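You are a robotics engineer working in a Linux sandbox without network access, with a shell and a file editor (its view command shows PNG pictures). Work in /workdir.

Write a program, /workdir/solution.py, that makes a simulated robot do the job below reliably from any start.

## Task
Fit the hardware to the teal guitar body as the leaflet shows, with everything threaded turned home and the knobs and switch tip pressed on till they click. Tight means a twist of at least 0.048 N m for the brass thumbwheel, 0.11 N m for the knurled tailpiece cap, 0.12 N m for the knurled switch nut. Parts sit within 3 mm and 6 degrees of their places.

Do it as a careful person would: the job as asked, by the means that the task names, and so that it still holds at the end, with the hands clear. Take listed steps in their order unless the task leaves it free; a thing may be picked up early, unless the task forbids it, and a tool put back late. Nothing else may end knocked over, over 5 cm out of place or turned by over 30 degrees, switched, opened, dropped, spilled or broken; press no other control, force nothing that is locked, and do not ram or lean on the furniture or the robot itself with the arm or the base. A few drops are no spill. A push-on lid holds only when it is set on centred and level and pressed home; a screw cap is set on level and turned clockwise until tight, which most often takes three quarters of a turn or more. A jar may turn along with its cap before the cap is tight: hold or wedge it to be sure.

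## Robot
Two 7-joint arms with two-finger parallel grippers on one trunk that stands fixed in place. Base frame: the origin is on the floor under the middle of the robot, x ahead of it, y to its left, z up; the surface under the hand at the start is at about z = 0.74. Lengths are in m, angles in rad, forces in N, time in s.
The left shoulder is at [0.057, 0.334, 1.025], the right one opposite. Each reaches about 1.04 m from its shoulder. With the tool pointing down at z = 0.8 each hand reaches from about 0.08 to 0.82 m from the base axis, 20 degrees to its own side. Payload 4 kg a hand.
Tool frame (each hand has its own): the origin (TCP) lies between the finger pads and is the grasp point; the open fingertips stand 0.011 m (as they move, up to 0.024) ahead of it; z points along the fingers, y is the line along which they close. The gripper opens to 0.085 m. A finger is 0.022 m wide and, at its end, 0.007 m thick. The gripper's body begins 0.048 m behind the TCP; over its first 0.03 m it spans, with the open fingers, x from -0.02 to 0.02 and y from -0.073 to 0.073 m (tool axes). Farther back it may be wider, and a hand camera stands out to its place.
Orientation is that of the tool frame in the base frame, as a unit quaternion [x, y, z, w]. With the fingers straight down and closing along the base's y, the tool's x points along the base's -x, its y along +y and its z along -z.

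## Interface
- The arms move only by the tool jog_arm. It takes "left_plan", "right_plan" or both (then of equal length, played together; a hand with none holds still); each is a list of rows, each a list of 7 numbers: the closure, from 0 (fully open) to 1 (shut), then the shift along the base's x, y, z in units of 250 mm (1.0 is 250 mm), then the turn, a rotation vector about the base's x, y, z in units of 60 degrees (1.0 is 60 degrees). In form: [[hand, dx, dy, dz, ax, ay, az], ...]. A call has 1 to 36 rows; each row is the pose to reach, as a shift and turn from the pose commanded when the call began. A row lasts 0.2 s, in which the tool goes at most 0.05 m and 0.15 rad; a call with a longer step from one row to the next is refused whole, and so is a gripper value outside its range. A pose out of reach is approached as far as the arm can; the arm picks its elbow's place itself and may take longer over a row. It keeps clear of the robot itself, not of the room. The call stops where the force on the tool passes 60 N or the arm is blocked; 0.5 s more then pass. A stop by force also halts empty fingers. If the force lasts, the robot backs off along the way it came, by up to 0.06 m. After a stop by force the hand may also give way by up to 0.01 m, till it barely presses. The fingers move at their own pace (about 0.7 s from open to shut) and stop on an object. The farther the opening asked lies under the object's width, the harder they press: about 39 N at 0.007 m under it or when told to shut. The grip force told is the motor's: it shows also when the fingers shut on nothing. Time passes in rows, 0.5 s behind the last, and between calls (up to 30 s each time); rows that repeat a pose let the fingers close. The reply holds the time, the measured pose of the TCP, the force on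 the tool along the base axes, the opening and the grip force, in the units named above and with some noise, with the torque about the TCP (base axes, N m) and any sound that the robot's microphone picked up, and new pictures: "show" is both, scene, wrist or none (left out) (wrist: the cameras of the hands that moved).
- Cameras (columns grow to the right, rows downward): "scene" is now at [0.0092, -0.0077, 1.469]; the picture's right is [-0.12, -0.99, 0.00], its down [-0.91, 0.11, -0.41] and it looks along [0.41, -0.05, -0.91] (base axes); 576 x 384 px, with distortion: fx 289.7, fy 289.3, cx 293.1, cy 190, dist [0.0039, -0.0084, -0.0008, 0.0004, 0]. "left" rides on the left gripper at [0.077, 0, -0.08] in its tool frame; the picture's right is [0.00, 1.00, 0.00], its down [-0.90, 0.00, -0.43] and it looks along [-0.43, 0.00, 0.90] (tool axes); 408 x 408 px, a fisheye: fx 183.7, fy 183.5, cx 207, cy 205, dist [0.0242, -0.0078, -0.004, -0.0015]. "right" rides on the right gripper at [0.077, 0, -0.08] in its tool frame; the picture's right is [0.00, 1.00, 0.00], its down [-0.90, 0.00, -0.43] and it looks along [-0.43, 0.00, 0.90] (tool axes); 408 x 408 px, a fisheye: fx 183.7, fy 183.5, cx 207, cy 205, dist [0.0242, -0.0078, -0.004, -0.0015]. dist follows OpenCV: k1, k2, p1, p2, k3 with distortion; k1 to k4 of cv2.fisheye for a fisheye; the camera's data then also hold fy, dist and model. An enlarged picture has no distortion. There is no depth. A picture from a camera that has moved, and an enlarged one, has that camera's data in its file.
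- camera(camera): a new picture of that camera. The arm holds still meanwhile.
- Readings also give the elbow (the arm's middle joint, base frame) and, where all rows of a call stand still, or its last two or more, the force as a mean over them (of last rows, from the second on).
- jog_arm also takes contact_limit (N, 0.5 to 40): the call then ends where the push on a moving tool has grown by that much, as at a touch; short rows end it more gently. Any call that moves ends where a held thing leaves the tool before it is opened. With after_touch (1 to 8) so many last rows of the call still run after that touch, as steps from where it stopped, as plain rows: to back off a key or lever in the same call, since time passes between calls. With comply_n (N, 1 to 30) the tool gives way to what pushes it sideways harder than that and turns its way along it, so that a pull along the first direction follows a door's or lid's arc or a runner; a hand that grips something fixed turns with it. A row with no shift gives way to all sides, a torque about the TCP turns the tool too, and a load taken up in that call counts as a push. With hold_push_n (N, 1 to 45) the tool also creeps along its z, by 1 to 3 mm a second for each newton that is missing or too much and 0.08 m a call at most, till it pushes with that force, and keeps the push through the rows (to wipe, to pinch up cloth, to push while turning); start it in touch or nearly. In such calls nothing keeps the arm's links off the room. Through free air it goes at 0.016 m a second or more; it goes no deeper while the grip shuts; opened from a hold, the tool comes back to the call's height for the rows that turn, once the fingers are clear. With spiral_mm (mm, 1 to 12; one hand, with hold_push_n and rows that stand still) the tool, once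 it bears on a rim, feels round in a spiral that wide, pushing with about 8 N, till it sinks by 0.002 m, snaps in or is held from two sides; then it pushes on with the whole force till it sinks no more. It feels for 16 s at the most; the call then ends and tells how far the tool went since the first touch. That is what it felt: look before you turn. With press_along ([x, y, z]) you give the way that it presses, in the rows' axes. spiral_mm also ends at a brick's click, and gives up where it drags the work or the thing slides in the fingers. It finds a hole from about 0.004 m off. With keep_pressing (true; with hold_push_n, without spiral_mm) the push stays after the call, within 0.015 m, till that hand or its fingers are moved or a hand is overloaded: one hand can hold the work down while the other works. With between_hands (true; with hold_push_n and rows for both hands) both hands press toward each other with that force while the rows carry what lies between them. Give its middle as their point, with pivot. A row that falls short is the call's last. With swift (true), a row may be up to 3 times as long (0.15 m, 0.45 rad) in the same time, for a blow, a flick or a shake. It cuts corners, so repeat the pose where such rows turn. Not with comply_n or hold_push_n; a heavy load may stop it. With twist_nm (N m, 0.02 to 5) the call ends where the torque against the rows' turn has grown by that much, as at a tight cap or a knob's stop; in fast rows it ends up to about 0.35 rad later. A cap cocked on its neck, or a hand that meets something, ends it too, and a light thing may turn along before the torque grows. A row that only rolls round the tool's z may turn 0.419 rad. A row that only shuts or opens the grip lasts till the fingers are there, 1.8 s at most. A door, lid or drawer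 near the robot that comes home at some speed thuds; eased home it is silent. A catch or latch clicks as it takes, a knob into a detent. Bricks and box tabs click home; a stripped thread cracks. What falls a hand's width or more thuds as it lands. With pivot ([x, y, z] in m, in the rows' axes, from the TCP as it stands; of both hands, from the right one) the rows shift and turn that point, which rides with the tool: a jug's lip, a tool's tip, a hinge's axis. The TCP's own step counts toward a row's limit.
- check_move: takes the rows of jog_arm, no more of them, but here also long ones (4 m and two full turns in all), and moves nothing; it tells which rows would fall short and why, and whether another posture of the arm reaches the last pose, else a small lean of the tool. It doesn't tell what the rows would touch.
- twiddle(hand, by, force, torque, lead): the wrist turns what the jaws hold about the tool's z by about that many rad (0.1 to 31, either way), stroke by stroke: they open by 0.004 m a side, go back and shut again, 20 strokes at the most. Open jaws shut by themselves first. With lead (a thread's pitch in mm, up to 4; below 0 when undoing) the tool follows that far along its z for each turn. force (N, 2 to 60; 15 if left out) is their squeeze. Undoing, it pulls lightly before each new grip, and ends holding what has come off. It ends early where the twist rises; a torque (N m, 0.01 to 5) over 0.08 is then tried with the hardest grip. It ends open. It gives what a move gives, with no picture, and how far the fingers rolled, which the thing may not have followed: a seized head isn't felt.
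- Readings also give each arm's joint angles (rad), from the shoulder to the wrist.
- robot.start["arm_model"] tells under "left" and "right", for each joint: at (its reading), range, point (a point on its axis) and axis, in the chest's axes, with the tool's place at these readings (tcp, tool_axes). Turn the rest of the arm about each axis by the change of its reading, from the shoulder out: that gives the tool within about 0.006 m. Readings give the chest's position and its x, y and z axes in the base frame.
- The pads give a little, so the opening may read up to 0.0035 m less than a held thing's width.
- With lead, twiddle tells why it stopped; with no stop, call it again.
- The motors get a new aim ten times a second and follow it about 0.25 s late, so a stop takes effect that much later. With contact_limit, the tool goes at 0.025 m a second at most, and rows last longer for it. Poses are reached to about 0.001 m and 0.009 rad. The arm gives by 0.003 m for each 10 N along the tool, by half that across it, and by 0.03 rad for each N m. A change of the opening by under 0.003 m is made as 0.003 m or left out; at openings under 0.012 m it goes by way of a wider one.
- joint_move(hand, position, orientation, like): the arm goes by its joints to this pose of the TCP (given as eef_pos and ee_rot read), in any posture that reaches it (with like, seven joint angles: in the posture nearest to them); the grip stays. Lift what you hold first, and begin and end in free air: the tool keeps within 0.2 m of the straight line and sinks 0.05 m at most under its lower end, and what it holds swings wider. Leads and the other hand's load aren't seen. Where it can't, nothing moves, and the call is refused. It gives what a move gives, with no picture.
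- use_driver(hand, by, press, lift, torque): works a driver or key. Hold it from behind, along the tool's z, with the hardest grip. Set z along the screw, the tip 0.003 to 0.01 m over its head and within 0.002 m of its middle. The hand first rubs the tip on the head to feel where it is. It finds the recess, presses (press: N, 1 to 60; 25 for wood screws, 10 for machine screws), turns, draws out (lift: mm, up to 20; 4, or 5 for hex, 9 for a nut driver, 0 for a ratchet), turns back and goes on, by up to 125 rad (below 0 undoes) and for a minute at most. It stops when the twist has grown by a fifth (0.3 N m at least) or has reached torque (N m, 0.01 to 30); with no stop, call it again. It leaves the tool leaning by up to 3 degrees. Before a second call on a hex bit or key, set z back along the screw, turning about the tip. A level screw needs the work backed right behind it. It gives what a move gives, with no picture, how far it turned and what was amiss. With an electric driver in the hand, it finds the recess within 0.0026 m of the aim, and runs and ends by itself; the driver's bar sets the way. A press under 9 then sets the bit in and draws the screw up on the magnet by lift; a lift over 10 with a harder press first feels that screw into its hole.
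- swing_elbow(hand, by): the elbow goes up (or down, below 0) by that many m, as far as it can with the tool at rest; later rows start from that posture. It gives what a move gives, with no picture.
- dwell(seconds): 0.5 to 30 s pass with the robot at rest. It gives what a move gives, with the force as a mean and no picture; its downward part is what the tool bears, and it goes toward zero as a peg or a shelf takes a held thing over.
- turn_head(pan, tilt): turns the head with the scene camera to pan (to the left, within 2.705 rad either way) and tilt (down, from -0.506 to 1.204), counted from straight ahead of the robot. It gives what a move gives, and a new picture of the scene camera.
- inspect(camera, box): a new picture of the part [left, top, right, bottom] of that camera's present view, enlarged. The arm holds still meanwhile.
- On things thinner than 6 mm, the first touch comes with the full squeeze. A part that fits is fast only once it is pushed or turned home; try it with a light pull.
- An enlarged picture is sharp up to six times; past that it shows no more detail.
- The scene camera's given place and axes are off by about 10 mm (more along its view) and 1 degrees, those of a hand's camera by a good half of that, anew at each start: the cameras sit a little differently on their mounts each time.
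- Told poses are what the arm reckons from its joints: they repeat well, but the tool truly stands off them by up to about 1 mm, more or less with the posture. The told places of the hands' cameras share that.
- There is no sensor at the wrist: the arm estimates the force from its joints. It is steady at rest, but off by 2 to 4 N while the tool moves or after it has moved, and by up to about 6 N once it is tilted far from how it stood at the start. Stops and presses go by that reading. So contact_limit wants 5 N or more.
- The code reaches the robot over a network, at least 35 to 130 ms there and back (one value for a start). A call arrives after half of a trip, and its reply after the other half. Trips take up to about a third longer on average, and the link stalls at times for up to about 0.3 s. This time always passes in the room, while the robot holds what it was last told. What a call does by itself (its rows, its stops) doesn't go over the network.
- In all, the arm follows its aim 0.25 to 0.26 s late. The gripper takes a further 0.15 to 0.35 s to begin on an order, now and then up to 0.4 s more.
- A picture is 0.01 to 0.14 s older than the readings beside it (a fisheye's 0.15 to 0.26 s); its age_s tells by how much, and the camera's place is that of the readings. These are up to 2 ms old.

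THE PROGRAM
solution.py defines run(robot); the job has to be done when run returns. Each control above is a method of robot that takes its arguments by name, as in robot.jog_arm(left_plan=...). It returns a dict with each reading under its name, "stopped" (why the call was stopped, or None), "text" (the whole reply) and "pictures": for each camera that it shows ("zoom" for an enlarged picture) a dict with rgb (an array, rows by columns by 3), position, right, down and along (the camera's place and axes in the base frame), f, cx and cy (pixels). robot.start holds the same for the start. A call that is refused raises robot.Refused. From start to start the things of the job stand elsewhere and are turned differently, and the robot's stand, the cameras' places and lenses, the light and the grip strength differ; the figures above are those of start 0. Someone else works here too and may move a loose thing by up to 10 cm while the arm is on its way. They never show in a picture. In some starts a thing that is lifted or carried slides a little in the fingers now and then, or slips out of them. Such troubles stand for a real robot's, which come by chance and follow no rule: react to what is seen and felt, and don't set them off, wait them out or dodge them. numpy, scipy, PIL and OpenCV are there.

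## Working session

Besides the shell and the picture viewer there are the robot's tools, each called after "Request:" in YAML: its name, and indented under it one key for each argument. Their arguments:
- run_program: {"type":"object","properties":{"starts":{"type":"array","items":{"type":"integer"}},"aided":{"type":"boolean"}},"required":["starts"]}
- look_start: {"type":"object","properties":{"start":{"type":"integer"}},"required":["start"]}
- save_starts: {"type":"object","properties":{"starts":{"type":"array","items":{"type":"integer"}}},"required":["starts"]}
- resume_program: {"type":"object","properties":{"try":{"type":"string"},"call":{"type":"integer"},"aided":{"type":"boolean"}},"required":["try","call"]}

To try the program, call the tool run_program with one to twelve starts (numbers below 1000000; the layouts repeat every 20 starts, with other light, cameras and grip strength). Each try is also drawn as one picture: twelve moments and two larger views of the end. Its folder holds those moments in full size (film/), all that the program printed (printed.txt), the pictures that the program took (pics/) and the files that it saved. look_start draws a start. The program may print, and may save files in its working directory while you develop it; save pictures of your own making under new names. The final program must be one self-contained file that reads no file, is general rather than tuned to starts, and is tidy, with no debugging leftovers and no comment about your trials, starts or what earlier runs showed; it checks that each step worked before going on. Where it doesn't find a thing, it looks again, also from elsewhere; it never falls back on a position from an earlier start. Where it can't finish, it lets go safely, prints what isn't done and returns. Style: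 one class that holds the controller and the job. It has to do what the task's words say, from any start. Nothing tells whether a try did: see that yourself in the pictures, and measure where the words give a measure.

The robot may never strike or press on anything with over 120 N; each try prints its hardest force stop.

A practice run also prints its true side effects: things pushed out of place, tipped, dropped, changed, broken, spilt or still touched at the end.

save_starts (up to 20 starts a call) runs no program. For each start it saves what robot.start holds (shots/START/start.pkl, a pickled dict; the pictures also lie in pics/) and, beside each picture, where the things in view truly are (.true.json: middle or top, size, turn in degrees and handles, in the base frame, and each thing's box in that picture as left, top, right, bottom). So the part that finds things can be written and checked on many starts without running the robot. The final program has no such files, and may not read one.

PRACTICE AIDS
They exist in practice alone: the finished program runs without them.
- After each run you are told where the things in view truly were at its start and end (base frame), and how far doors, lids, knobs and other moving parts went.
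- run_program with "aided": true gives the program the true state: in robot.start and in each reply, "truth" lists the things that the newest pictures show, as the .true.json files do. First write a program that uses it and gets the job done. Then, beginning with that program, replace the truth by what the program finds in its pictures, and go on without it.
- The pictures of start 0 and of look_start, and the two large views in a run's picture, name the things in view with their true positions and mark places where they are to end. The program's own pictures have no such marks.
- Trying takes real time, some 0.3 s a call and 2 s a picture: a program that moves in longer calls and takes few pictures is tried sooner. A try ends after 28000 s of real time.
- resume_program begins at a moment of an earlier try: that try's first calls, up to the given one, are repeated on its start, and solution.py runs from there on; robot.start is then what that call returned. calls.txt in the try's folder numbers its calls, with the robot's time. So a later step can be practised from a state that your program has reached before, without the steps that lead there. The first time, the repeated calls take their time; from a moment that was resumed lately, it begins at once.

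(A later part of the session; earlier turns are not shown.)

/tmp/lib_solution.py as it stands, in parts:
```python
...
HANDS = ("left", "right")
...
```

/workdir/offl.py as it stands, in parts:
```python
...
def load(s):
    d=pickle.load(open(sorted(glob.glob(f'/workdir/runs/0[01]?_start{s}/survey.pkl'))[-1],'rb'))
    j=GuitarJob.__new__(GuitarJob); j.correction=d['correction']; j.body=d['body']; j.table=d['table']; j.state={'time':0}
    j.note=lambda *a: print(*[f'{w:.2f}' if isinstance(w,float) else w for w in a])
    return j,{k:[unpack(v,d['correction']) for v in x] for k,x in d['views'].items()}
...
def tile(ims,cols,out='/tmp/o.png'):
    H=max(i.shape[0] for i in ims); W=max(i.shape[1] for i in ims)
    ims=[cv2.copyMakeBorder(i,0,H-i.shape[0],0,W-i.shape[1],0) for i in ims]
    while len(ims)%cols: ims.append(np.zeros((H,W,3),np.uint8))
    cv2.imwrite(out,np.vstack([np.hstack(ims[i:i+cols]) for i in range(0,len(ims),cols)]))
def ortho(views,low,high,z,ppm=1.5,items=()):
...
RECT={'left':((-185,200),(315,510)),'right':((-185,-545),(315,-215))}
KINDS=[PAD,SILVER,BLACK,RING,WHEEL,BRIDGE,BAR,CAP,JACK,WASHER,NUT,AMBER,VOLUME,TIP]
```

```bash
cd /workdir && cat devtail.py exp6.py seed.py mock0.py strips.py offl.py
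```

```text
import pickle, time
np.set_printoptions(precision=2, suppress=True, linewidth=220)
LOG = open('log.txt', 'w'); T0 = time.time(); SHOWN = []
def pack(v): return {k: (vars(x) if k == 'lens' else x) for k, x in vars(v).items() if k not in ('image', 'field')}
def _note(self, *words):
    text = ' '.join(f'{w:.2f}' if isinstance(w, float) else str(w) for w in words)
    print(f"[{self.state['time']:.0f}s {time.time() - T0:.0f}r]", text, file=LOG, flush=True)
def _show(self, tag, views, items):
    ims = []
    for v in views:
        im = np.ascontiguousarray(cv2.resize(v.rgb[:, :, ::-1], (408, 408)))
        for sol, T in items:
            for u in project(v.lens, apply(inverse(v.camera) @ T, sight(v, sol, T, step=2.0).points)) * 408 / np.array(v.lens.size):
                if abs(u).max() < 1e4: cv2.circle(im, (int(u[0] * 8), int(u[1] * 8)), 4, (255, 0, 255), -1, cv2.LINE_AA, 3)
        ims.append(im)
    name = f"{len(SHOWN):03d}_{tag}"; SHOWN.append(name)
    cv2.imwrite(name + '.jpg', np.hstack(ims), [1, 88])
    pickle.dump(dict(views=[{**pack(v), 'rgb': cv2.imencode('.jpg', v.rgb, [1, 97, cv2.IMWRITE_JPEG_SAMPLING_FACTOR, cv2.IMWRITE_JPEG_SAMPLING_FACTOR_444])[1]} for v in views], poses=[T for _, T in items]), open(name + '.pkl', 'wb'))
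    self.note('  ->', name)
GuitarJob.note, GuitarJob.show = _note, _show
def short(r): return [l for l in r['text'].split('\n') if not any(k in l for k in ('eef_pos','ee_rot','joint','elbow','chest','time:'))]
def mine(j,hand): return 'z %.2f'%j.tool(hand)[2,3], j.force(hand), np.array(j.state[hand+'_torque']), 'w %.1f'%j.width(hand), j.state[hand+'_grasp_force']
def extra(r): return r['text'].split('chest axes')[1].split('\n')[1:]

def ex(r): return [l for l in extra(r) if 'head pan' not in l]
def bring(j,seat,off=(0,0,0)):
    kind=seat.kind; hand=kind.hand
    part=min([p for p in j.parts if p.kind is kind and not any(s.part is p for s in j.seats)],key=lambda p:tilt_of(p.pose))
    j.note('=====',kind.name); j.pick(hand,part)
    home,above=j.line_up(hand,seat); j.z=lambda: j.tool(hand)[2,3]-home[2,3]+seat.pose[2,3]
    goal=shift(z=seat.entry+2.5-seat.pose[2,3])@shift(*off)@home
    j.move(hand,goal,pace=0.1); j.note('over entry',twist_of(inverse(goal)@j.tool(hand))*[1,1,1,57,57,57])
    for k in range(2):
        j.jog(hand,[goal]); j.note('  corrected',twist_of(inverse(goal)@j.tool(hand))*[1,1,1,57,57,57])
    j.feel(hand,shift(z=above-3)@shift(*off)@home,1.5)
    j.note('lowered: foot at',j.z(),'wanted',seat.pose[2,3]+above,twist_of(inverse(j.aimed(hand))@j.tool(hand))*[1,1,1,57,57,57],mine(j,hand))
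    if j.z()>seat.entry-1.5:
        r=j.jog(hand,[j.aimed(hand)]*3,hold_push_n=8,spiral_mm=4); j.note('spiral',j.z(),twist_of(inverse(home)@j.tool(hand))*[1,1,1,57,57,57],mine(j,hand),ex(r))
        j.feel(hand,placed(home,(*j.tool(hand)[:2,3],home[2,3]+above-3)),1.5); j.note('lowered again',j.z(),mine(j,hand))
    return hand,part,home
def leave(j,seat,hand,part,home,look=True):
    kind=seat.kind
    j.set_opening(hand,GRIPS[kind.name][1]+8); j.held[hand]=None; seat.part=part; part.pose=home@part.in_hand
    j.move(hand,shift(z=35)@j.aimed(hand),pace=0.3)
    if look: check(j,seat,hand,home)
def check(j,seat,hand,home):
    part,kind=seat.part,seat.kind
    views=j.views_round(hand,outline_of(kind,part.pose),split_yaw(home)[0],10)
    others=[([BODY[0]]+RECESSES,j.body)]+[(s.kind.solids,s.part.pose) for s in j.seats if s.part and s is not seat]
    T,fit=fit_part(kind,part.pose,views,others=others)
    j.note('ended at',twist_of(inverse(j.body@seat.pose)@T)*[1,1,1,57,57,57],'fit',fit); j.show('end',views,[(kind.solids,T)])
def screw(j,seat,torques,lead,off=(0,0,0)):
    hand,part,home=bring(j,seat,off); j.held[hand]=None
    for t in torques:
        for k in range(3):
            r=j.call('twiddle',hand=hand,by=20.0,force=15,torque=t,lead=lead); j.aim[hand]=None
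            j.note('twiddle',t,j.z(),twist_of(inverse(home)@j.tool(hand))[:2],'yaw',split_yaw(j.tool(hand))[0],j.state[hand+'_joint angles'][6],mine(j,hand),ex(r))
            if r['stopped']: break
        if 'crack' in r['text'] or not r['stopped']: break
    leave(j,seat,hand,part,home)
def press(j,seat,off=(0,0,0)):
    hand,part,home=bring(j,seat,off); foot=j.z(); leave(j,seat,hand,part,home,False)
    j.set_opening(hand,2); top=lambda: j.tool(hand)[2,3]-tip_reach(2)+0.5-j.body[2,3]-seat.kind.height
    T=upright(apply(j.body@seat.pose,(0,0,seat.kind.height+tip_reach(2))),split_yaw(home)[0])
    j.move(hand,shift(z=foot-seat.pose[2,3]+4)@T,pace=0.3); j.feel(hand,shift(z=-3)@T,1.5); j.note('touched top: foot',top(),mine(j,hand))
    for k in range(7):
        r=j.jog(hand,[shift(z=-2.5)@j.aimed(hand)]*2); j.aim[hand]=None
        j.note('press',top(),mine(j,hand),ex(r))
        if j.force(hand)[2]>32: break
    j.move(hand,shift(z=45)@j.tool(hand),pace=0.2); j.set_opening(hand,30); check(j,seat,hand,home)
def precision(j,hand):
    rng=np.random.default_rng(1); C=j.tool(hand)
    def go(poses):
        nonlocal C
        j.aim[hand]=C; j.jog(hand,poses); C=poses[-1]
    err=lambda G: np.r_[j.tool(hand)[:3,3]-G[:3,3],turn_of(j.tool(hand)@inverse(G))*57]
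    for k in range(9):
        G=upright(j.body[:3,3]+(rng.uniform(-100,50),rng.uniform(0,150),100),rng.uniform(-.3,.3))
        j.aim[hand]=C; go(j.path(hand,[shift(z=30)@G,G],1.0)); j.note('arrive',err(G)); j.rest(); j.note('  rested',err(G))
        G=shift(z=-15)@G; j.aim[hand]=C; go(j.path(hand,[G],0.1)); j.note('  lower',err(G))
        for i in range(3):
            e=err(G); go([placed(pose(turn=-e[3:]/57*(1,0.5,0)[k%3])@C,C[:3,3]-e[:3]*(1,0.5,1)[k%3])]); j.note('  fix',k%3,err(G),err(C)[:3])
        G=shift(z=-6)@G; go([shift(z=-1.5*i)@C for i in range(1,5)]); j.note('  down',err(G))
def run(robot):
    j=seeded(robot); j.park('right'); j.park('left'); S=j.seats
    j.fixtures=[prism(j.body[:3,3]+np.array([(x,y,z-43) for x in (195+z*0.55,360) for y in (-220,220)]),10) for z in (30,70,110,160,257)]
    def lay(seat,off=(0,0,0)): leave(j,seat,*bring(j,seat,off))
    if j.s==0: screw(j,S[6],(0.07,0.1,0.14,0.2,0.3),0.75,(0,2,0))
    if j.s==16: lay(S[8],(0,2.5,0)); screw(j,S[10],(0.15,0.2,0.3,0.45),1.0)
    if j.s==3: lay(S[13]); screw(j,S[14],(0.15,0.2,0.3,0.45),1.0,(2,0,0))
    if j.s==13: press(j,S[15]); press(j,S[17],(0,2,0)); j.move('left',shift(z=100)@j.tool('left')); j.park('left'); press(j,S[19],(2,0,0))
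    if j.s==14: precision(j,'left')
# seed.py starts... -> /tmp/seed.py with calibration + found parts for dev experiments
import sys,pickle,glob,base64,zlib,numpy as np
out={}
for s in map(int,sys.argv[1:]):
    d=pickle.load(open(sorted(glob.glob(f'/workdir/runs/0[01]?_start{s}/survey.pkl'))[-1],'rb'))
    st=pickle.load(open(f'/workdir/shots/{s}/start.pkl','rb'))
    R=pickle.load(open(f'/workdir/found/{s}.pkl','rb'))
    out[s]=dict(key=list(st['left_eef_pos'])+list(st['right_eef_pos']),correction={h:v.tolist() for h,v in d['correction'].items()},body=d['body'].tolist(),table=float(d['body'][2,3]-44),
        boards=[R[h][0].tolist() for h in R],parts=[(p[0],p[1].round(5).tolist()) for h in R for p in R[h][1]])
open('/tmp/seed.py','w').write('SEED='+repr(out)+'''
ALLK={k.name:k for k in (PAD,SILVER,BLACK,RING,WHEEL,BRIDGE,BAR,CAP,JACK,WASHER,NUT,AMBER,VOLUME,TIP)}
def seeded(robot,s=None):
    j=GuitarJob(robot); key=np.r_[robot.start['left_eef_pos'],robot.start['right_eef_pos']]
    if s is None: s=min(SEED,key=lambda s:norm(key-SEED[s]['key']))
    d=SEED[s]; j.s=s; j.correction={h:np.array(v) for h,v in d['correction'].items()}; j.body=np.array(d['body']); j.table=d['table']
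    j.boards=[placed(np.array(b),(b[0][3],b[1][3],j.table)) for b in d['boards']]
    def clean(T):
        T=np.array(T); u,_,vt=np.linalg.svd(T[:3,:3]); T[:3,:3]=u@vt; return T
    j.parts=[Record(kind=ALLK[n],pose=clean(T)) for n,T in d['parts']]
    return j
''')
# smoke test: kinematics only, noise pictures, support forced high
import sys,os,pickle,numpy as np
os.makedirs('/tmp/mock',exist_ok=True); os.chdir('/tmp/mock')
G={'__name__':'sol'}; exec(compile(open('/workdir/solution.py').read(),'/workdir/solution.py','exec'),G); globals().update({k:v for k,v in G.items() if not k.startswith('__')})
G['support']=lambda *a:0.9; G['settle']=lambda k,T,*a,**o:(T,0.9)
class Robot:
    class Refused(Exception): pass
    def __init__(s,n):
        s.start=pickle.load(open(f'/workdir/shots/{n}/start.pkl','rb')); s.t=0; s.w={h:85. for h in HANDS}; s.T={}; s.q={h:s.start[h+'_joint angles'][6] for h in HANDS}; s.n=0
        for h in HANDS:
            s.T[h]=shift(*(1000*np.array(s.start[h+'_eef_pos']))); s.T[h][:3,:3]=Rotation.from_quat(s.start[h+'_ee_rot']).as_matrix()
    def reply(s,**k):
        s.n+=1; r=dict(time=s.t,stopped=None,text='chest axes\n',pictures={},**k)
        for h in HANDS:
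            r.update({h+'_eef_pos':s.T[h][:3,3]/1000,h+'_ee_rot':Rotation.from_matrix(s.T[h][:3,:3]).as_quat(),h+'_width':s.w[h]/1000,h+'_ft_force':[0,0,0],h+'_torque':[0,0,0],h+'_grasp_force':30,h+'_joint angles':[0]*6+[s.q[h]]})
        return r
    def jog_arm(s,left_plan=None,right_plan=None,**o):
        for h,p in (('left',left_plan),('right',right_plan)):
            if not p: continue
            assert len(p)<=36; T0=s.T[h]
            for r in p:
                T=placed(pose(turn=np.array(r[4:])*math.pi/3)@T0,T0[:3,3]+250*np.array(r[1:4]))
                assert norm(T[:3,3]-s.T[h][:3,3])<=50 and norm(turn_of(T@inverse(s.T[h])))<=0.15 and 0<=r[0]<=1,('row',r)
                s.q[h]+=-SIDE[h]*(wrap(split_yaw(T)[0]-split_yaw(s.T[h])[0])-wrap(bearing(h,T[:3,3])-bearing(h,s.T[h][:3,3])))
                s.T[h]=T; s.w[h]=85*(1-r[0]); s.t+=0.2
        s.t+=0.7; return s.reply()
    def dwell(s,seconds): s.t+=seconds; return s.reply()
    def twiddle(s,**k): s.t+=10; return s.reply()
    def pic(s,h):
        C=s.T[h]@CAMERA_MOUNT
        return dict(rgb=np.random.randint(100,104,(408,408,3)).astype(np.uint8),position=C[:3,3]/1000,right=C[:3,0],down=C[:3,1],along=C[:3,2],f=400,cx=204,cy=204)
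    def camera(s,camera): r=s.reply(); r['pictures'][camera]=s.pic(camera); return r
    def inspect(s,camera,box): r=s.reply(); r['pictures']['zoom']=s.pic(camera); return r
for n in sys.argv[1:]:
    R=Robot(int(n)); G['run'](R); print(n,'calls',R.n,'sim',R.t)
import sys,cv2,glob,numpy as np
# strips.py run names... -> /tmp/o.png
run=sys.argv[1]; ims=[cv2.imread(sorted(glob.glob(f'{run}/{n}*.jpg'))[0] if '/' not in n else sorted(glob.glob(n+'*.jpg'))[0]) for n in sys.argv[2:]]
T=[im[:,i:i+408] for im in ims for i in range(0,im.shape[1],408)]
cols=min(len(T),4 if len(T)%3 else 3)
while len(T)%cols: T.append(np.zeros_like(T[0]))
cv2.imwrite('/tmp/o.png',np.vstack([np.hstack(T[i:i+cols]) for i in range(0,len(T),cols)]))
import sys,pickle,glob,time,subprocess
subprocess.run("cd /workdir; cat src/core.py src/shapes.py src/fit.py $(for f in find motion see grasp job; do [ -f src/$f.py ] && echo src/$f.py; done) > /tmp/lib_%d.py"%__import__('os').getpid(),shell=True)
exec(compile(open('/tmp/lib_%d.py'%__import__('os').getpid()).read(),'/tmp/lib_%d.py'%__import__('os').getpid(),'exec'))
np.set_printoptions(precision=2,suppress=True,linewidth=170)
cv2.setNumThreads(1)
def unpack(d,corr=None):
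    v=Record(**d); v.lens=Record(**v.lens); v.image,v.grain=prepare(v.rgb)
    if not hasattr(v,'stop'): v.stop=tuple(np.round(v.told[:3,3]/7))
    if corr is not None: v.camera=v.told@inverse(corr[v.hand])
    return v
def load(s):
    d=pickle.load(open(sorted(glob.glob(f'/workdir/runs/0[01]?_start{s}/survey.pkl'))[-1],'rb'))
    j=GuitarJob.__new__(GuitarJob); j.correction=d['correction']; j.body=d['body']; j.table=d['table']; j.state={'time':0}
    j.note=lambda *a: print(*[f'{w:.2f}' if isinstance(w,float) else w for w in a])
    return j,{k:[unpack(v,d['correction']) for v in x] for k,x in d['views'].items()}
def draw(v,items,scale=2,col=(255,0,255)):
    im=cv2.resize(v.rgb[:,:,::-1],None,fx=scale,fy=scale,interpolation=cv2.INTER_CUBIC)
    for sol,T in items:
        M=inverse(v.camera)@T; eye=inverse(M)[:3,3]
        P,_=all_edges(sol,eye,1.5); P=P[~hidden(sol,P,eye)]
        for u in project(v.lens,apply(M,P)):
            u=(u+0.5)*scale-0.5
            if abs(u).max()<1e4: cv2.circle(im,(int(u[0]*8),int(u[1]*8)),5,col,-1,cv2.LINE_AA,3)
    return im
def tile(ims,cols,out='/tmp/o.png'):
    H=max(i.shape[0] for i in ims); W=max(i.shape[1] for i in ims)
    ims=[cv2.copyMakeBorder(i,0,H-i.shape[0],0,W-i.shape[1],0) for i in ims]
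    while len(ims)%cols: ims.append(np.zeros((H,W,3),np.uint8))
    cv2.imwrite(out,np.vstack([np.hstack(ims[i:i+cols]) for i in range(0,len(ims),cols)]))
def ortho(views,low,high,z,ppm=1.5,items=()):
    x,y=np.meshgrid(np.arange(high[0],low[0],-1/ppm),np.arange(high[1],low[1],-1/ppm),indexing='ij')
    G=np.dstack([x,y,np.full_like(x,z)]); out=np.zeros(x.shape+(3,),np.uint8)
    for v in sorted(views,key=lambda v:v.lens.fx):
        px=project(v.lens,apply(inverse(v.camera),G)); ok=in_frame(v.lens,px)
        out[ok]=sample(v.rgb,px)[ok][:,::-1]
    eye=views[0].camera[:3,3]
    for name,sol,T in items:
        e=apply(inverse(T),eye); P,_=all_edges(sol,e,2.0); P=apply(T,P[~hidden(sol,P,e)])
        Q=eye+(P-eye)*((z-eye[2])/(P[:,2:]-eye[2]))
        U=np.c_[(high[1]-Q[:,1])*ppm,(high[0]-Q[:,0])*ppm]
        for u in U: cv2.circle(out,(int(u[0]*8),int(u[1]*8)),4,(255,0,255),-1,cv2.LINE_AA,3)
        if len(U): cv2.putText(out,name,(int(U[:,0].min()),int(U[:,1].min())-2),0,0.38,(0,0,160),1,cv2.LINE_AA)
    return out
TRUTH=pickle.load(open('/workdir/truth.pkl','rb'))
RECT={'left':((-185,200),(315,510)),'right':((-185,-545),(315,-215))}
KINDS=[PAD,SILVER,BLACK,RING,WHEEL,BRIDGE,BAR,CAP,JACK,WASHER,NUT,AMBER,VOLUME,TIP]
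```

View /workdir/pics/leaflet.png

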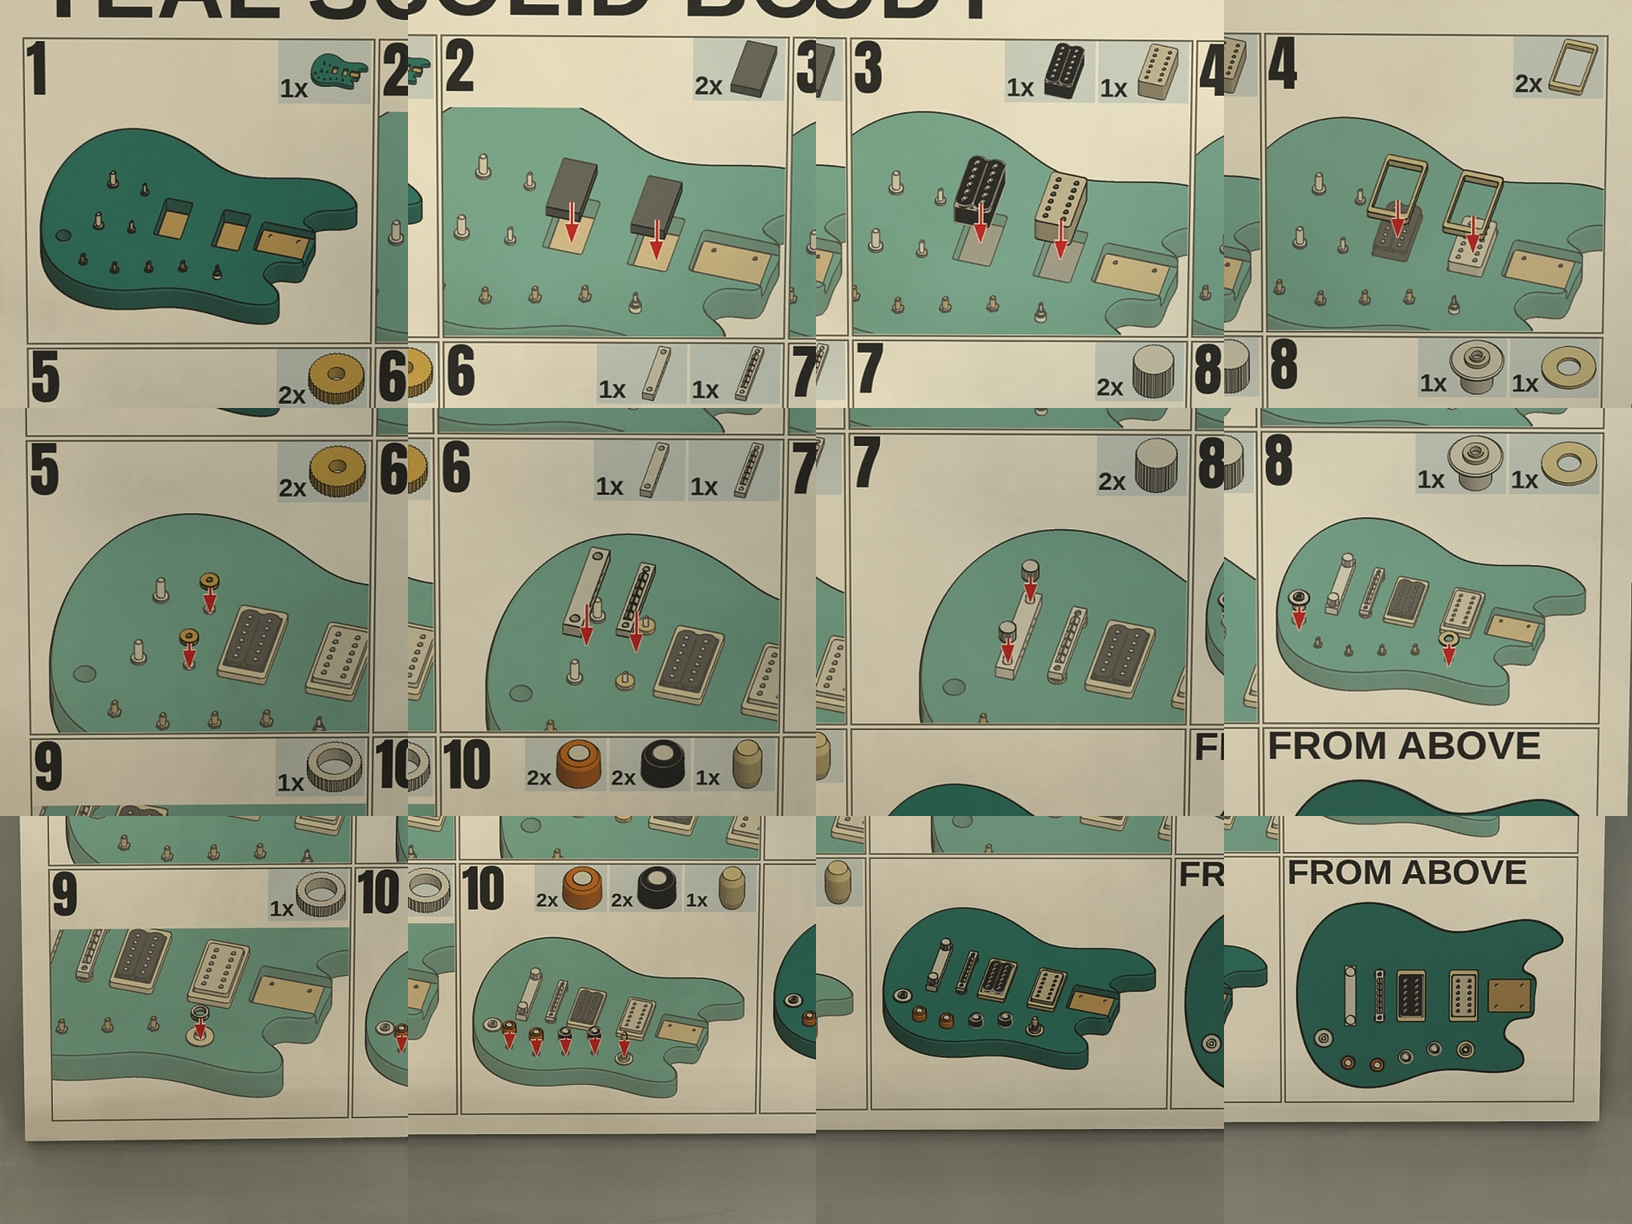

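```bash
cd /workdir && ls runs/015_start13 runs/015_start13/* | head -70; cat runs/015_start13/log.txt; tail -30 runs/015_start13/printed.txt; cat t_find.py exp3.py exp2.py
```

```text
runs/015_start13/000_examine.jpg
runs/015_start13/000_examine.pkl
runs/015_start13/001_hover.jpg
runs/015_start13/001_hover.pkl
runs/015_start13/002_target.jpg
runs/015_start13/002_target.pkl
runs/015_start13/calls.txt
runs/015_start13/film.png
runs/015_start13/log.txt
runs/015_start13/printed.txt
runs/015_start13/solution.py

runs/015_start13:
000_examine.jpg
000_examine.pkl
001_hover.jpg
001_hover.pkl
002_target.jpg
002_target.pkl
calls.txt
film
film.png
log.txt
pics
printed.txt
solution.py

runs/015_start13/film:
00_0s.png
01_6s.png
02_13s.png
03_18s.png
04_24s.png
05_31s.png
06_37s.png
07_42s.png
08_60s.png
09_66s.png
10_72s.png
11_76s.png

runs/015_start13/pics:
000_left.json
000_left.png
000_right.json
000_right.png
000_scene.json
000_scene.png
009_zoom.json
009_zoom.png
013_zoom.json
013_zoom.png
017_zoom.json
017_zoom.png
024_zoom.json
024_zoom.png
027_zoom.json
027_zoom.png
031_zoom.json
031_zoom.png
[12s 18r] ===== amber knob
[20s 54r] examined amber knob [449.26 352.46 755.55] [-0.53  0.37 -0.39] tilt 0.00 fit 0.95
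[20s 54r]   -> 000_examine
[24s 69r] hover [-0.03  0.07  0.15] fit 0.91 0.86 yaw -0.00 cost 0.00 (33.5, 23.5)
[24s 69r]   -> 001_hover
[26s 71r] down -1.01 [-0.2  -0.42  1.03 -0.    0.    0.11]
[28s 72r] gripped 22.30 26.90 [ 0.9  -0.4  -0.1  -0.11  0.    0.  ] [ 0.4  0.3 -0.5]
[29s 75r] lifted 22.30 27.50
[35s 104r] target [-1.08  0.36 -0.6 ] 0.29 fit 0.91 yaw 0.01
[38s 116r] in hand [-0.7   0.   19.18] [-0.26 -0.05 -0.11] [-0.07  0.2  -0.  ] fit 0.96 w 22.30
[38s 117r] target [-0.08 -0.08 -0.13] fit 0.91
[38s 117r]   -> 002_target
[39s 121r] over entry [-0.29 -0.83 -0.38  0.05 -0.03  0.11]
[40s 122r]   corrected [ 0.08  0.88  0.72  0.05 -0.03  0.11]
[41s 125r]   corrected [-0.29 -0.63 -0.48  0.05 -0.03 -0.34]
[42s 128r] lowered: foot at 15.38 wanted 3.50 [ 0.33  0.29 -0.02  0.01 -0.01 -0.07] ('z 825.83', array([ 0.1, -1.7, -0.9]), array([ 0.12,  0.08, -0.05]), 'w 22.3', 26.8)
[60s 189r] spiral 4.18 [ 1.4  -0.39 -0.69 -0.41  0.3  -0.8 ] ('z 814.63', array([-1.3, -5.7,  7.8]), array([ 0.08, -0.35, -0.05]), 'w 22.3', 27.8) []
[61s 194r] lowered again 4.38 ('z 814.83', array([-0.4, -0.2,  1.7]), array([-0.02, -0.27, -0.06]), 'w 22.3', 27.5)
[68s 206r] touched top: foot 4.08 ('z 828.93', array([-0.2, -0.8,  0.5]), array([-0.07, -0.22, -0.02]), 'w 1.6', 0.3)
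[69s 209r] press 3.58 ('z 828.43', array([-0.8, -1.9,  6.9]), array([ 0.02, -0.17, -0.07]), 'w 0.0', 5.7) []
[70s 211r] press 3.58 ('z 828.43', array([-2. , -1.2, 11.8]), array([ 0.04, -0.13, -0.06]), 'w 0.0', 25.3) []
[71s 213r] press 3.38 ('z 828.23', array([-3. , -0.8, 16.5]), array([ 0.03, -0.08, -0.07]), 'w 0.0', 24.9) []
[72s 215r] press 2.28 ('z 827.13', array([-4.1, -0.1, 18.8]), array([ 0.02, -0.06, -0.04]), 'w 0.0', 24.7) ['heard: snap']
[73s 219r] press 2.18 ('z 827.03', array([-5.1,  0.6, 25.4]), array([ 0.04, -0.01, -0.04]), 'w 0.0', 24.6) []
[74s 221r] press 2.08 ('z 826.93', array([-6.3,  1.2, 30.1]), array([ 0.05,  0.04, -0.04]), 'w 0.0', 25.5) []
[75s 224r] press 2.08 ('z 826.93', array([-7.7,  1.9, 37.1]), array([ 0.06,  0.1 , -0.04]), 'w 0.0', 24.7) []
Traceback (most recent call last):
  File "solution.py", line 1293, in run
    if j.s==13: press(j,S[15]); press(j,S[17],(0,2,0)); j.move('left',shift(z=100)@j.tool('left')); j.park('left'); press(j,S[19],(2,0,0))
                ~~~~~^^^^^^^^^
  File "solution.py", line 1272, in press
    j.move(hand,shift(z=45)@j.tool(hand),pace=0.2); j.set_opening(hand,30); check(j,seat,hand,home)
    ~~~~~~^^^^^^^^^^^^^^^^^^^^^^^^^^^^^^^^^^^^^^^^
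  File "solution.py", line 876, in move
    raise Setback(f"the {hand} arm was stopped: {reply['stopped']}")
<run_path>.Setback: the left arm was stopped: stopped in row 5 (left hand): the held thing left the tool; the commanded pose is now the measured one
exec(open('/workdir/offl.py').read())
ALL=[PAD,PAD,SILVER,BLACK,RING,RING,WHEEL,WHEEL,BRIDGE,BAR,CAP,CAP,JACK,WASHER,NUT,AMBER,AMBER,VOLUME,VOLUME,TIP]
names={'foam pad':'pad','silver pickup':'silver','black pickup':'black bridge','pickup ring':'ring','thumbwheel':'wheel','saddle bridge':'saddle','tailpiece':'bar','tailpiece cap':'cap','jack plate':'jack','switch washer':'washer','black knob':'volume'}
for s in map(int,sys.argv[1:]):
  j,V=load(s); c=j.body[:2,3]; t=time.time(); res={}; msg=[]
  for h in HANDS:
    lo,hi=c+RECT[h][0]-(30,0),c+RECT[h][1]
    ch=chart_of(V[h],lo,hi,j.table+14); want=[k for k in ALL if k.hand==h]
    B,bs=find_board(ch,V[h],j.table)
    F=find_parts(ch,V[h],want,[j.table,j.table+8])
    res[h]=(B,[(p.kind.name,p.pose,p.support,p.doubt,colour_of(p.kind,p.pose,showing(V[h],p.kind,p.pose))) for p in F])
    if len(F)<len(want): msg.append(f'{h} only {len(F)}')
    if bs<0.6: msg.append(f'board {bs:.2f}')
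    for k in KINDS:
        if k.hand!=h: continue
        for o in [o for o in TRUTH[s] if names.get(k.name,'#') in o['name']]:
            near=[p for p in F if p.kind is k and norm(middle_of(k,p.pose)[:2]-1000*np.array(o['centre'][:2]))<7]
            if not near: msg.append(f'MISS {k.name}'); continue
            e=middle_of(k,near[0].pose)-1000*np.array(o['centre']); tl=math.degrees(tilt_of(near[0].pose))
            if norm(e)>2.8 or abs(tl-o['tilt'])>3: msg.append(f'off {k.name} {e.round(1)} tilt {tl:.0f}/{o["tilt"]} su {near[0].support:.2f}')
    msg+=[f'({p.kind.name} {math.degrees(tilt_of(p.pose)):.0f} {p.support:.2f})' for p in F if p.kind in (AMBER,VOLUME,NUT,TIP) and (tilt_of(p.pose)>0.05 or p.support<0.55)]
  pickle.dump(res,open(f'/workdir/found/{s}.pkl','wb'))
  print(s,'%.0fs'%(time.time()-t),'; '.join(msg),flush=True)
def run(robot):
    j=seeded(robot); j.park('right'); j.park('left'); out=[]
    want={7:[JACK,CAP,AMBER,VOLUME,TIP,NUT],2:[TIP,JACK,CAP],15:[VOLUME,AMBER],8:[BAR,JACK]}[j.s]
    for hand in HANDS:
        for n,p in enumerate(j.parts):
            if p.kind.hand!=hand or not any(p.kind is k for k in want): continue
            c=middle_of(p.kind,p.pose)
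            for eye,yaw in (((0,0,150),0),((70,0,150),0),((20,80,150),0),((20,-80,150),0),((-70,0,160),0)):
                j.move(hand,j.station(hand,c+eye,yaw,-0.3 if eye[0]<0 else 0))
                v=j.look(hand,outline_of(p.kind,p.pose),6); v.tag=(n,p.kind.name,p.pose); out.append(pack(v))
            j.move(hand,j.station(hand,c+(0,0,260)))
        j.park(hand)
    pickle.dump(out,open('views.pkl','wb'))
def run(robot):
    j=GuitarJob(robot); t0=time.time()
    j.park('right'); j.find_body('left'); j.note('glimpse',twist_of(j.body))
    j.calibrate('left'); c=j.body[:2,3]; out={}
    j.closure['left']=0
    out['left']=j.survey('left',c+(-185,200),c+(315,510)); j.park('left')
    j.calibrate('right'); j.closure['right']=0
    out['right']=j.survey('right',c+(-185,-545),c+(315,-215))
    j.move('right',j.station('right',(c[0]+40,c[1],1120),0,-0.8))
    out['wide']=[j.look('right')]+[j.look('right',[(c[0]+x,c[1]+y+dy,740+z) for x,z in((210,0),(350,250)) for y in(-110,110)]) for dy in (110,-110)]
    pickle.dump(dict(views={k:[pack(v) for v in x] for k,x in out.items()},correction=j.correction,body=j.body,table=j.table),open('survey.pkl','wb'))
    j.note('real',time.time()-t0)
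```

Request:
look_start:
  start: 7

```text
time: 0.0
left_eef_pos: [0.5077, 0.1942, 1.0451]
left_ee_rot: [0.0, 1.0, 0.0, 0.0]
left_ft_force: [0.0, 0.0, 0.0]
left_torque: [0.0, 0.0, 0.0]
left_width: 0.0853
left_grasp_force: 0.0
left_joint angles: [-0.119, 0.466, -0.663, 1.358, 0.284, 1.412, 2.606]
left_elbow: [0.2442, 0.3589, 1.4021]
right_eef_pos: [0.5192, -0.1585, 1.0154]
right_ee_rot: [0.0, 1.0, 0.002, 0.0]
right_ft_force: [0.0, 0.0, 0.0]
right_torque: [0.0, 0.0, 0.0]
right_width: 0.0853
right_grasp_force: 0.1
right_joint angles: [-0.063, 0.555, -0.716, 1.346, 0.358, 1.37, 2.496]
right_elbow: [0.277, -0.351, 1.3848]
chest position: [0.0, -0.0, 1.0249]
chest axes: [[1.0, -0.0004, 0.0], [0.0004, 1.0, 0.0], [0.0, 0.0, 1.0]]
pictures: runs/016_start7/pics/000_scene.png, runs/016_start7/pics/000_right.png, runs/016_start7/pics/000_left.png
```

View /workdir/runs/015_start13/film.png

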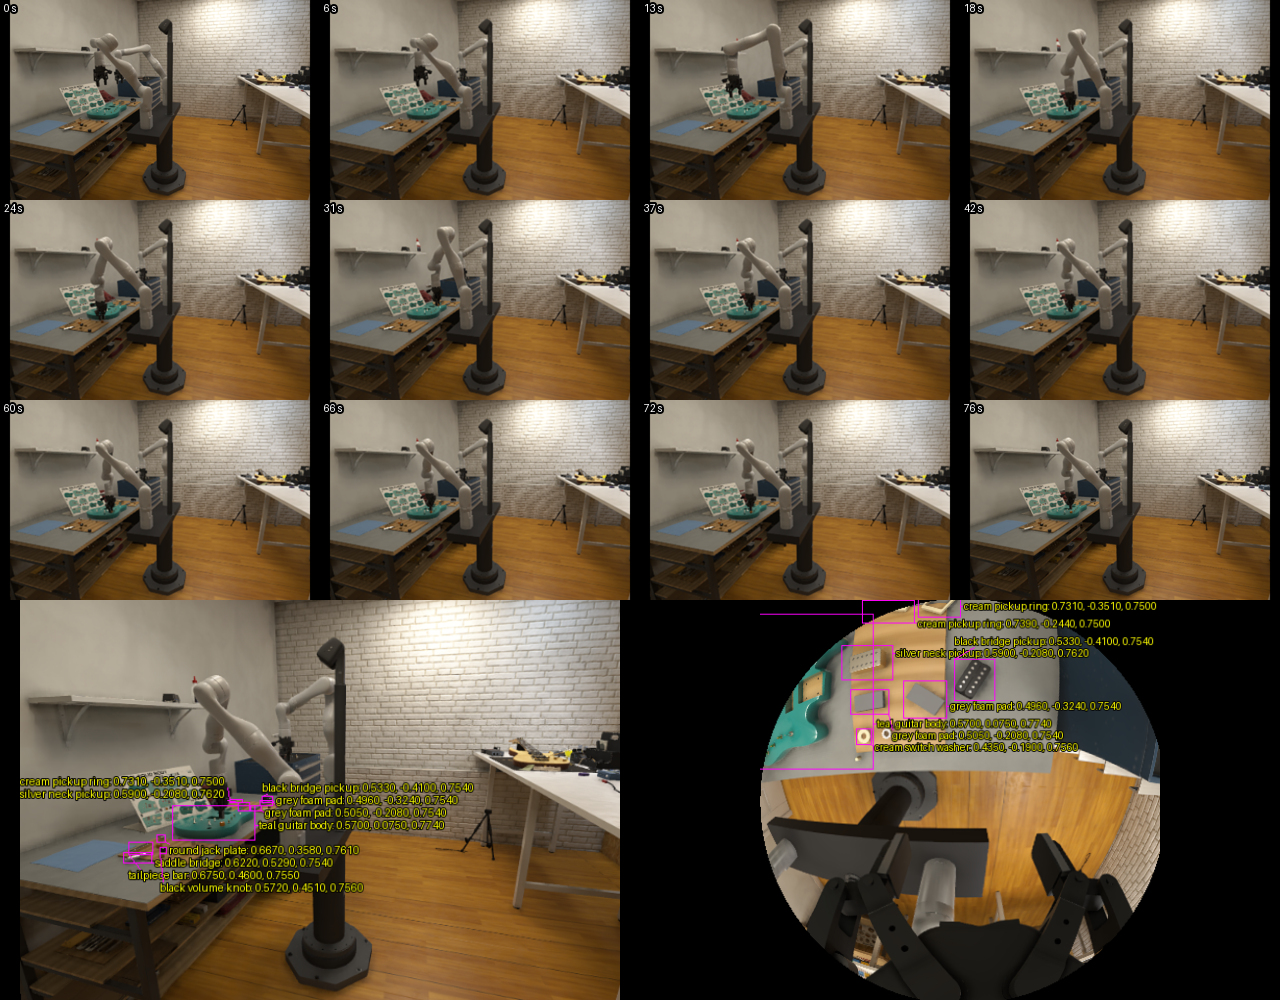

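```bash
cd /workdir && cat > t_ortho.py <<'E'
exec(open('/workdir/offl.py').read())
K={k.name:k for k in KINDS}
ims=[]
for s in map(int,sys.argv[1:]):
    j,V=load(s); c=j.body[:2,3]; R=pickle.load(open(f'/workdir/found/{s}.pkl','rb'))
    row=[]
    for h in HANDS:
        st=V[h][0].stop
        views=[v for v in V[h] if v.stop==V[h][-1].stop]
        row.append(ortho(views,c+RECT[h][0]-(50,20),c+RECT[h][1]+(50,20),j.table+10,1.3,[(p[0][:6],K[p[0]].solids,p[1]) for p in R[h][1]]))
    ims+=row
tile(ims,4)
E
python3 t_ortho.py 7 12 8 2
```

```text
(no output)
```

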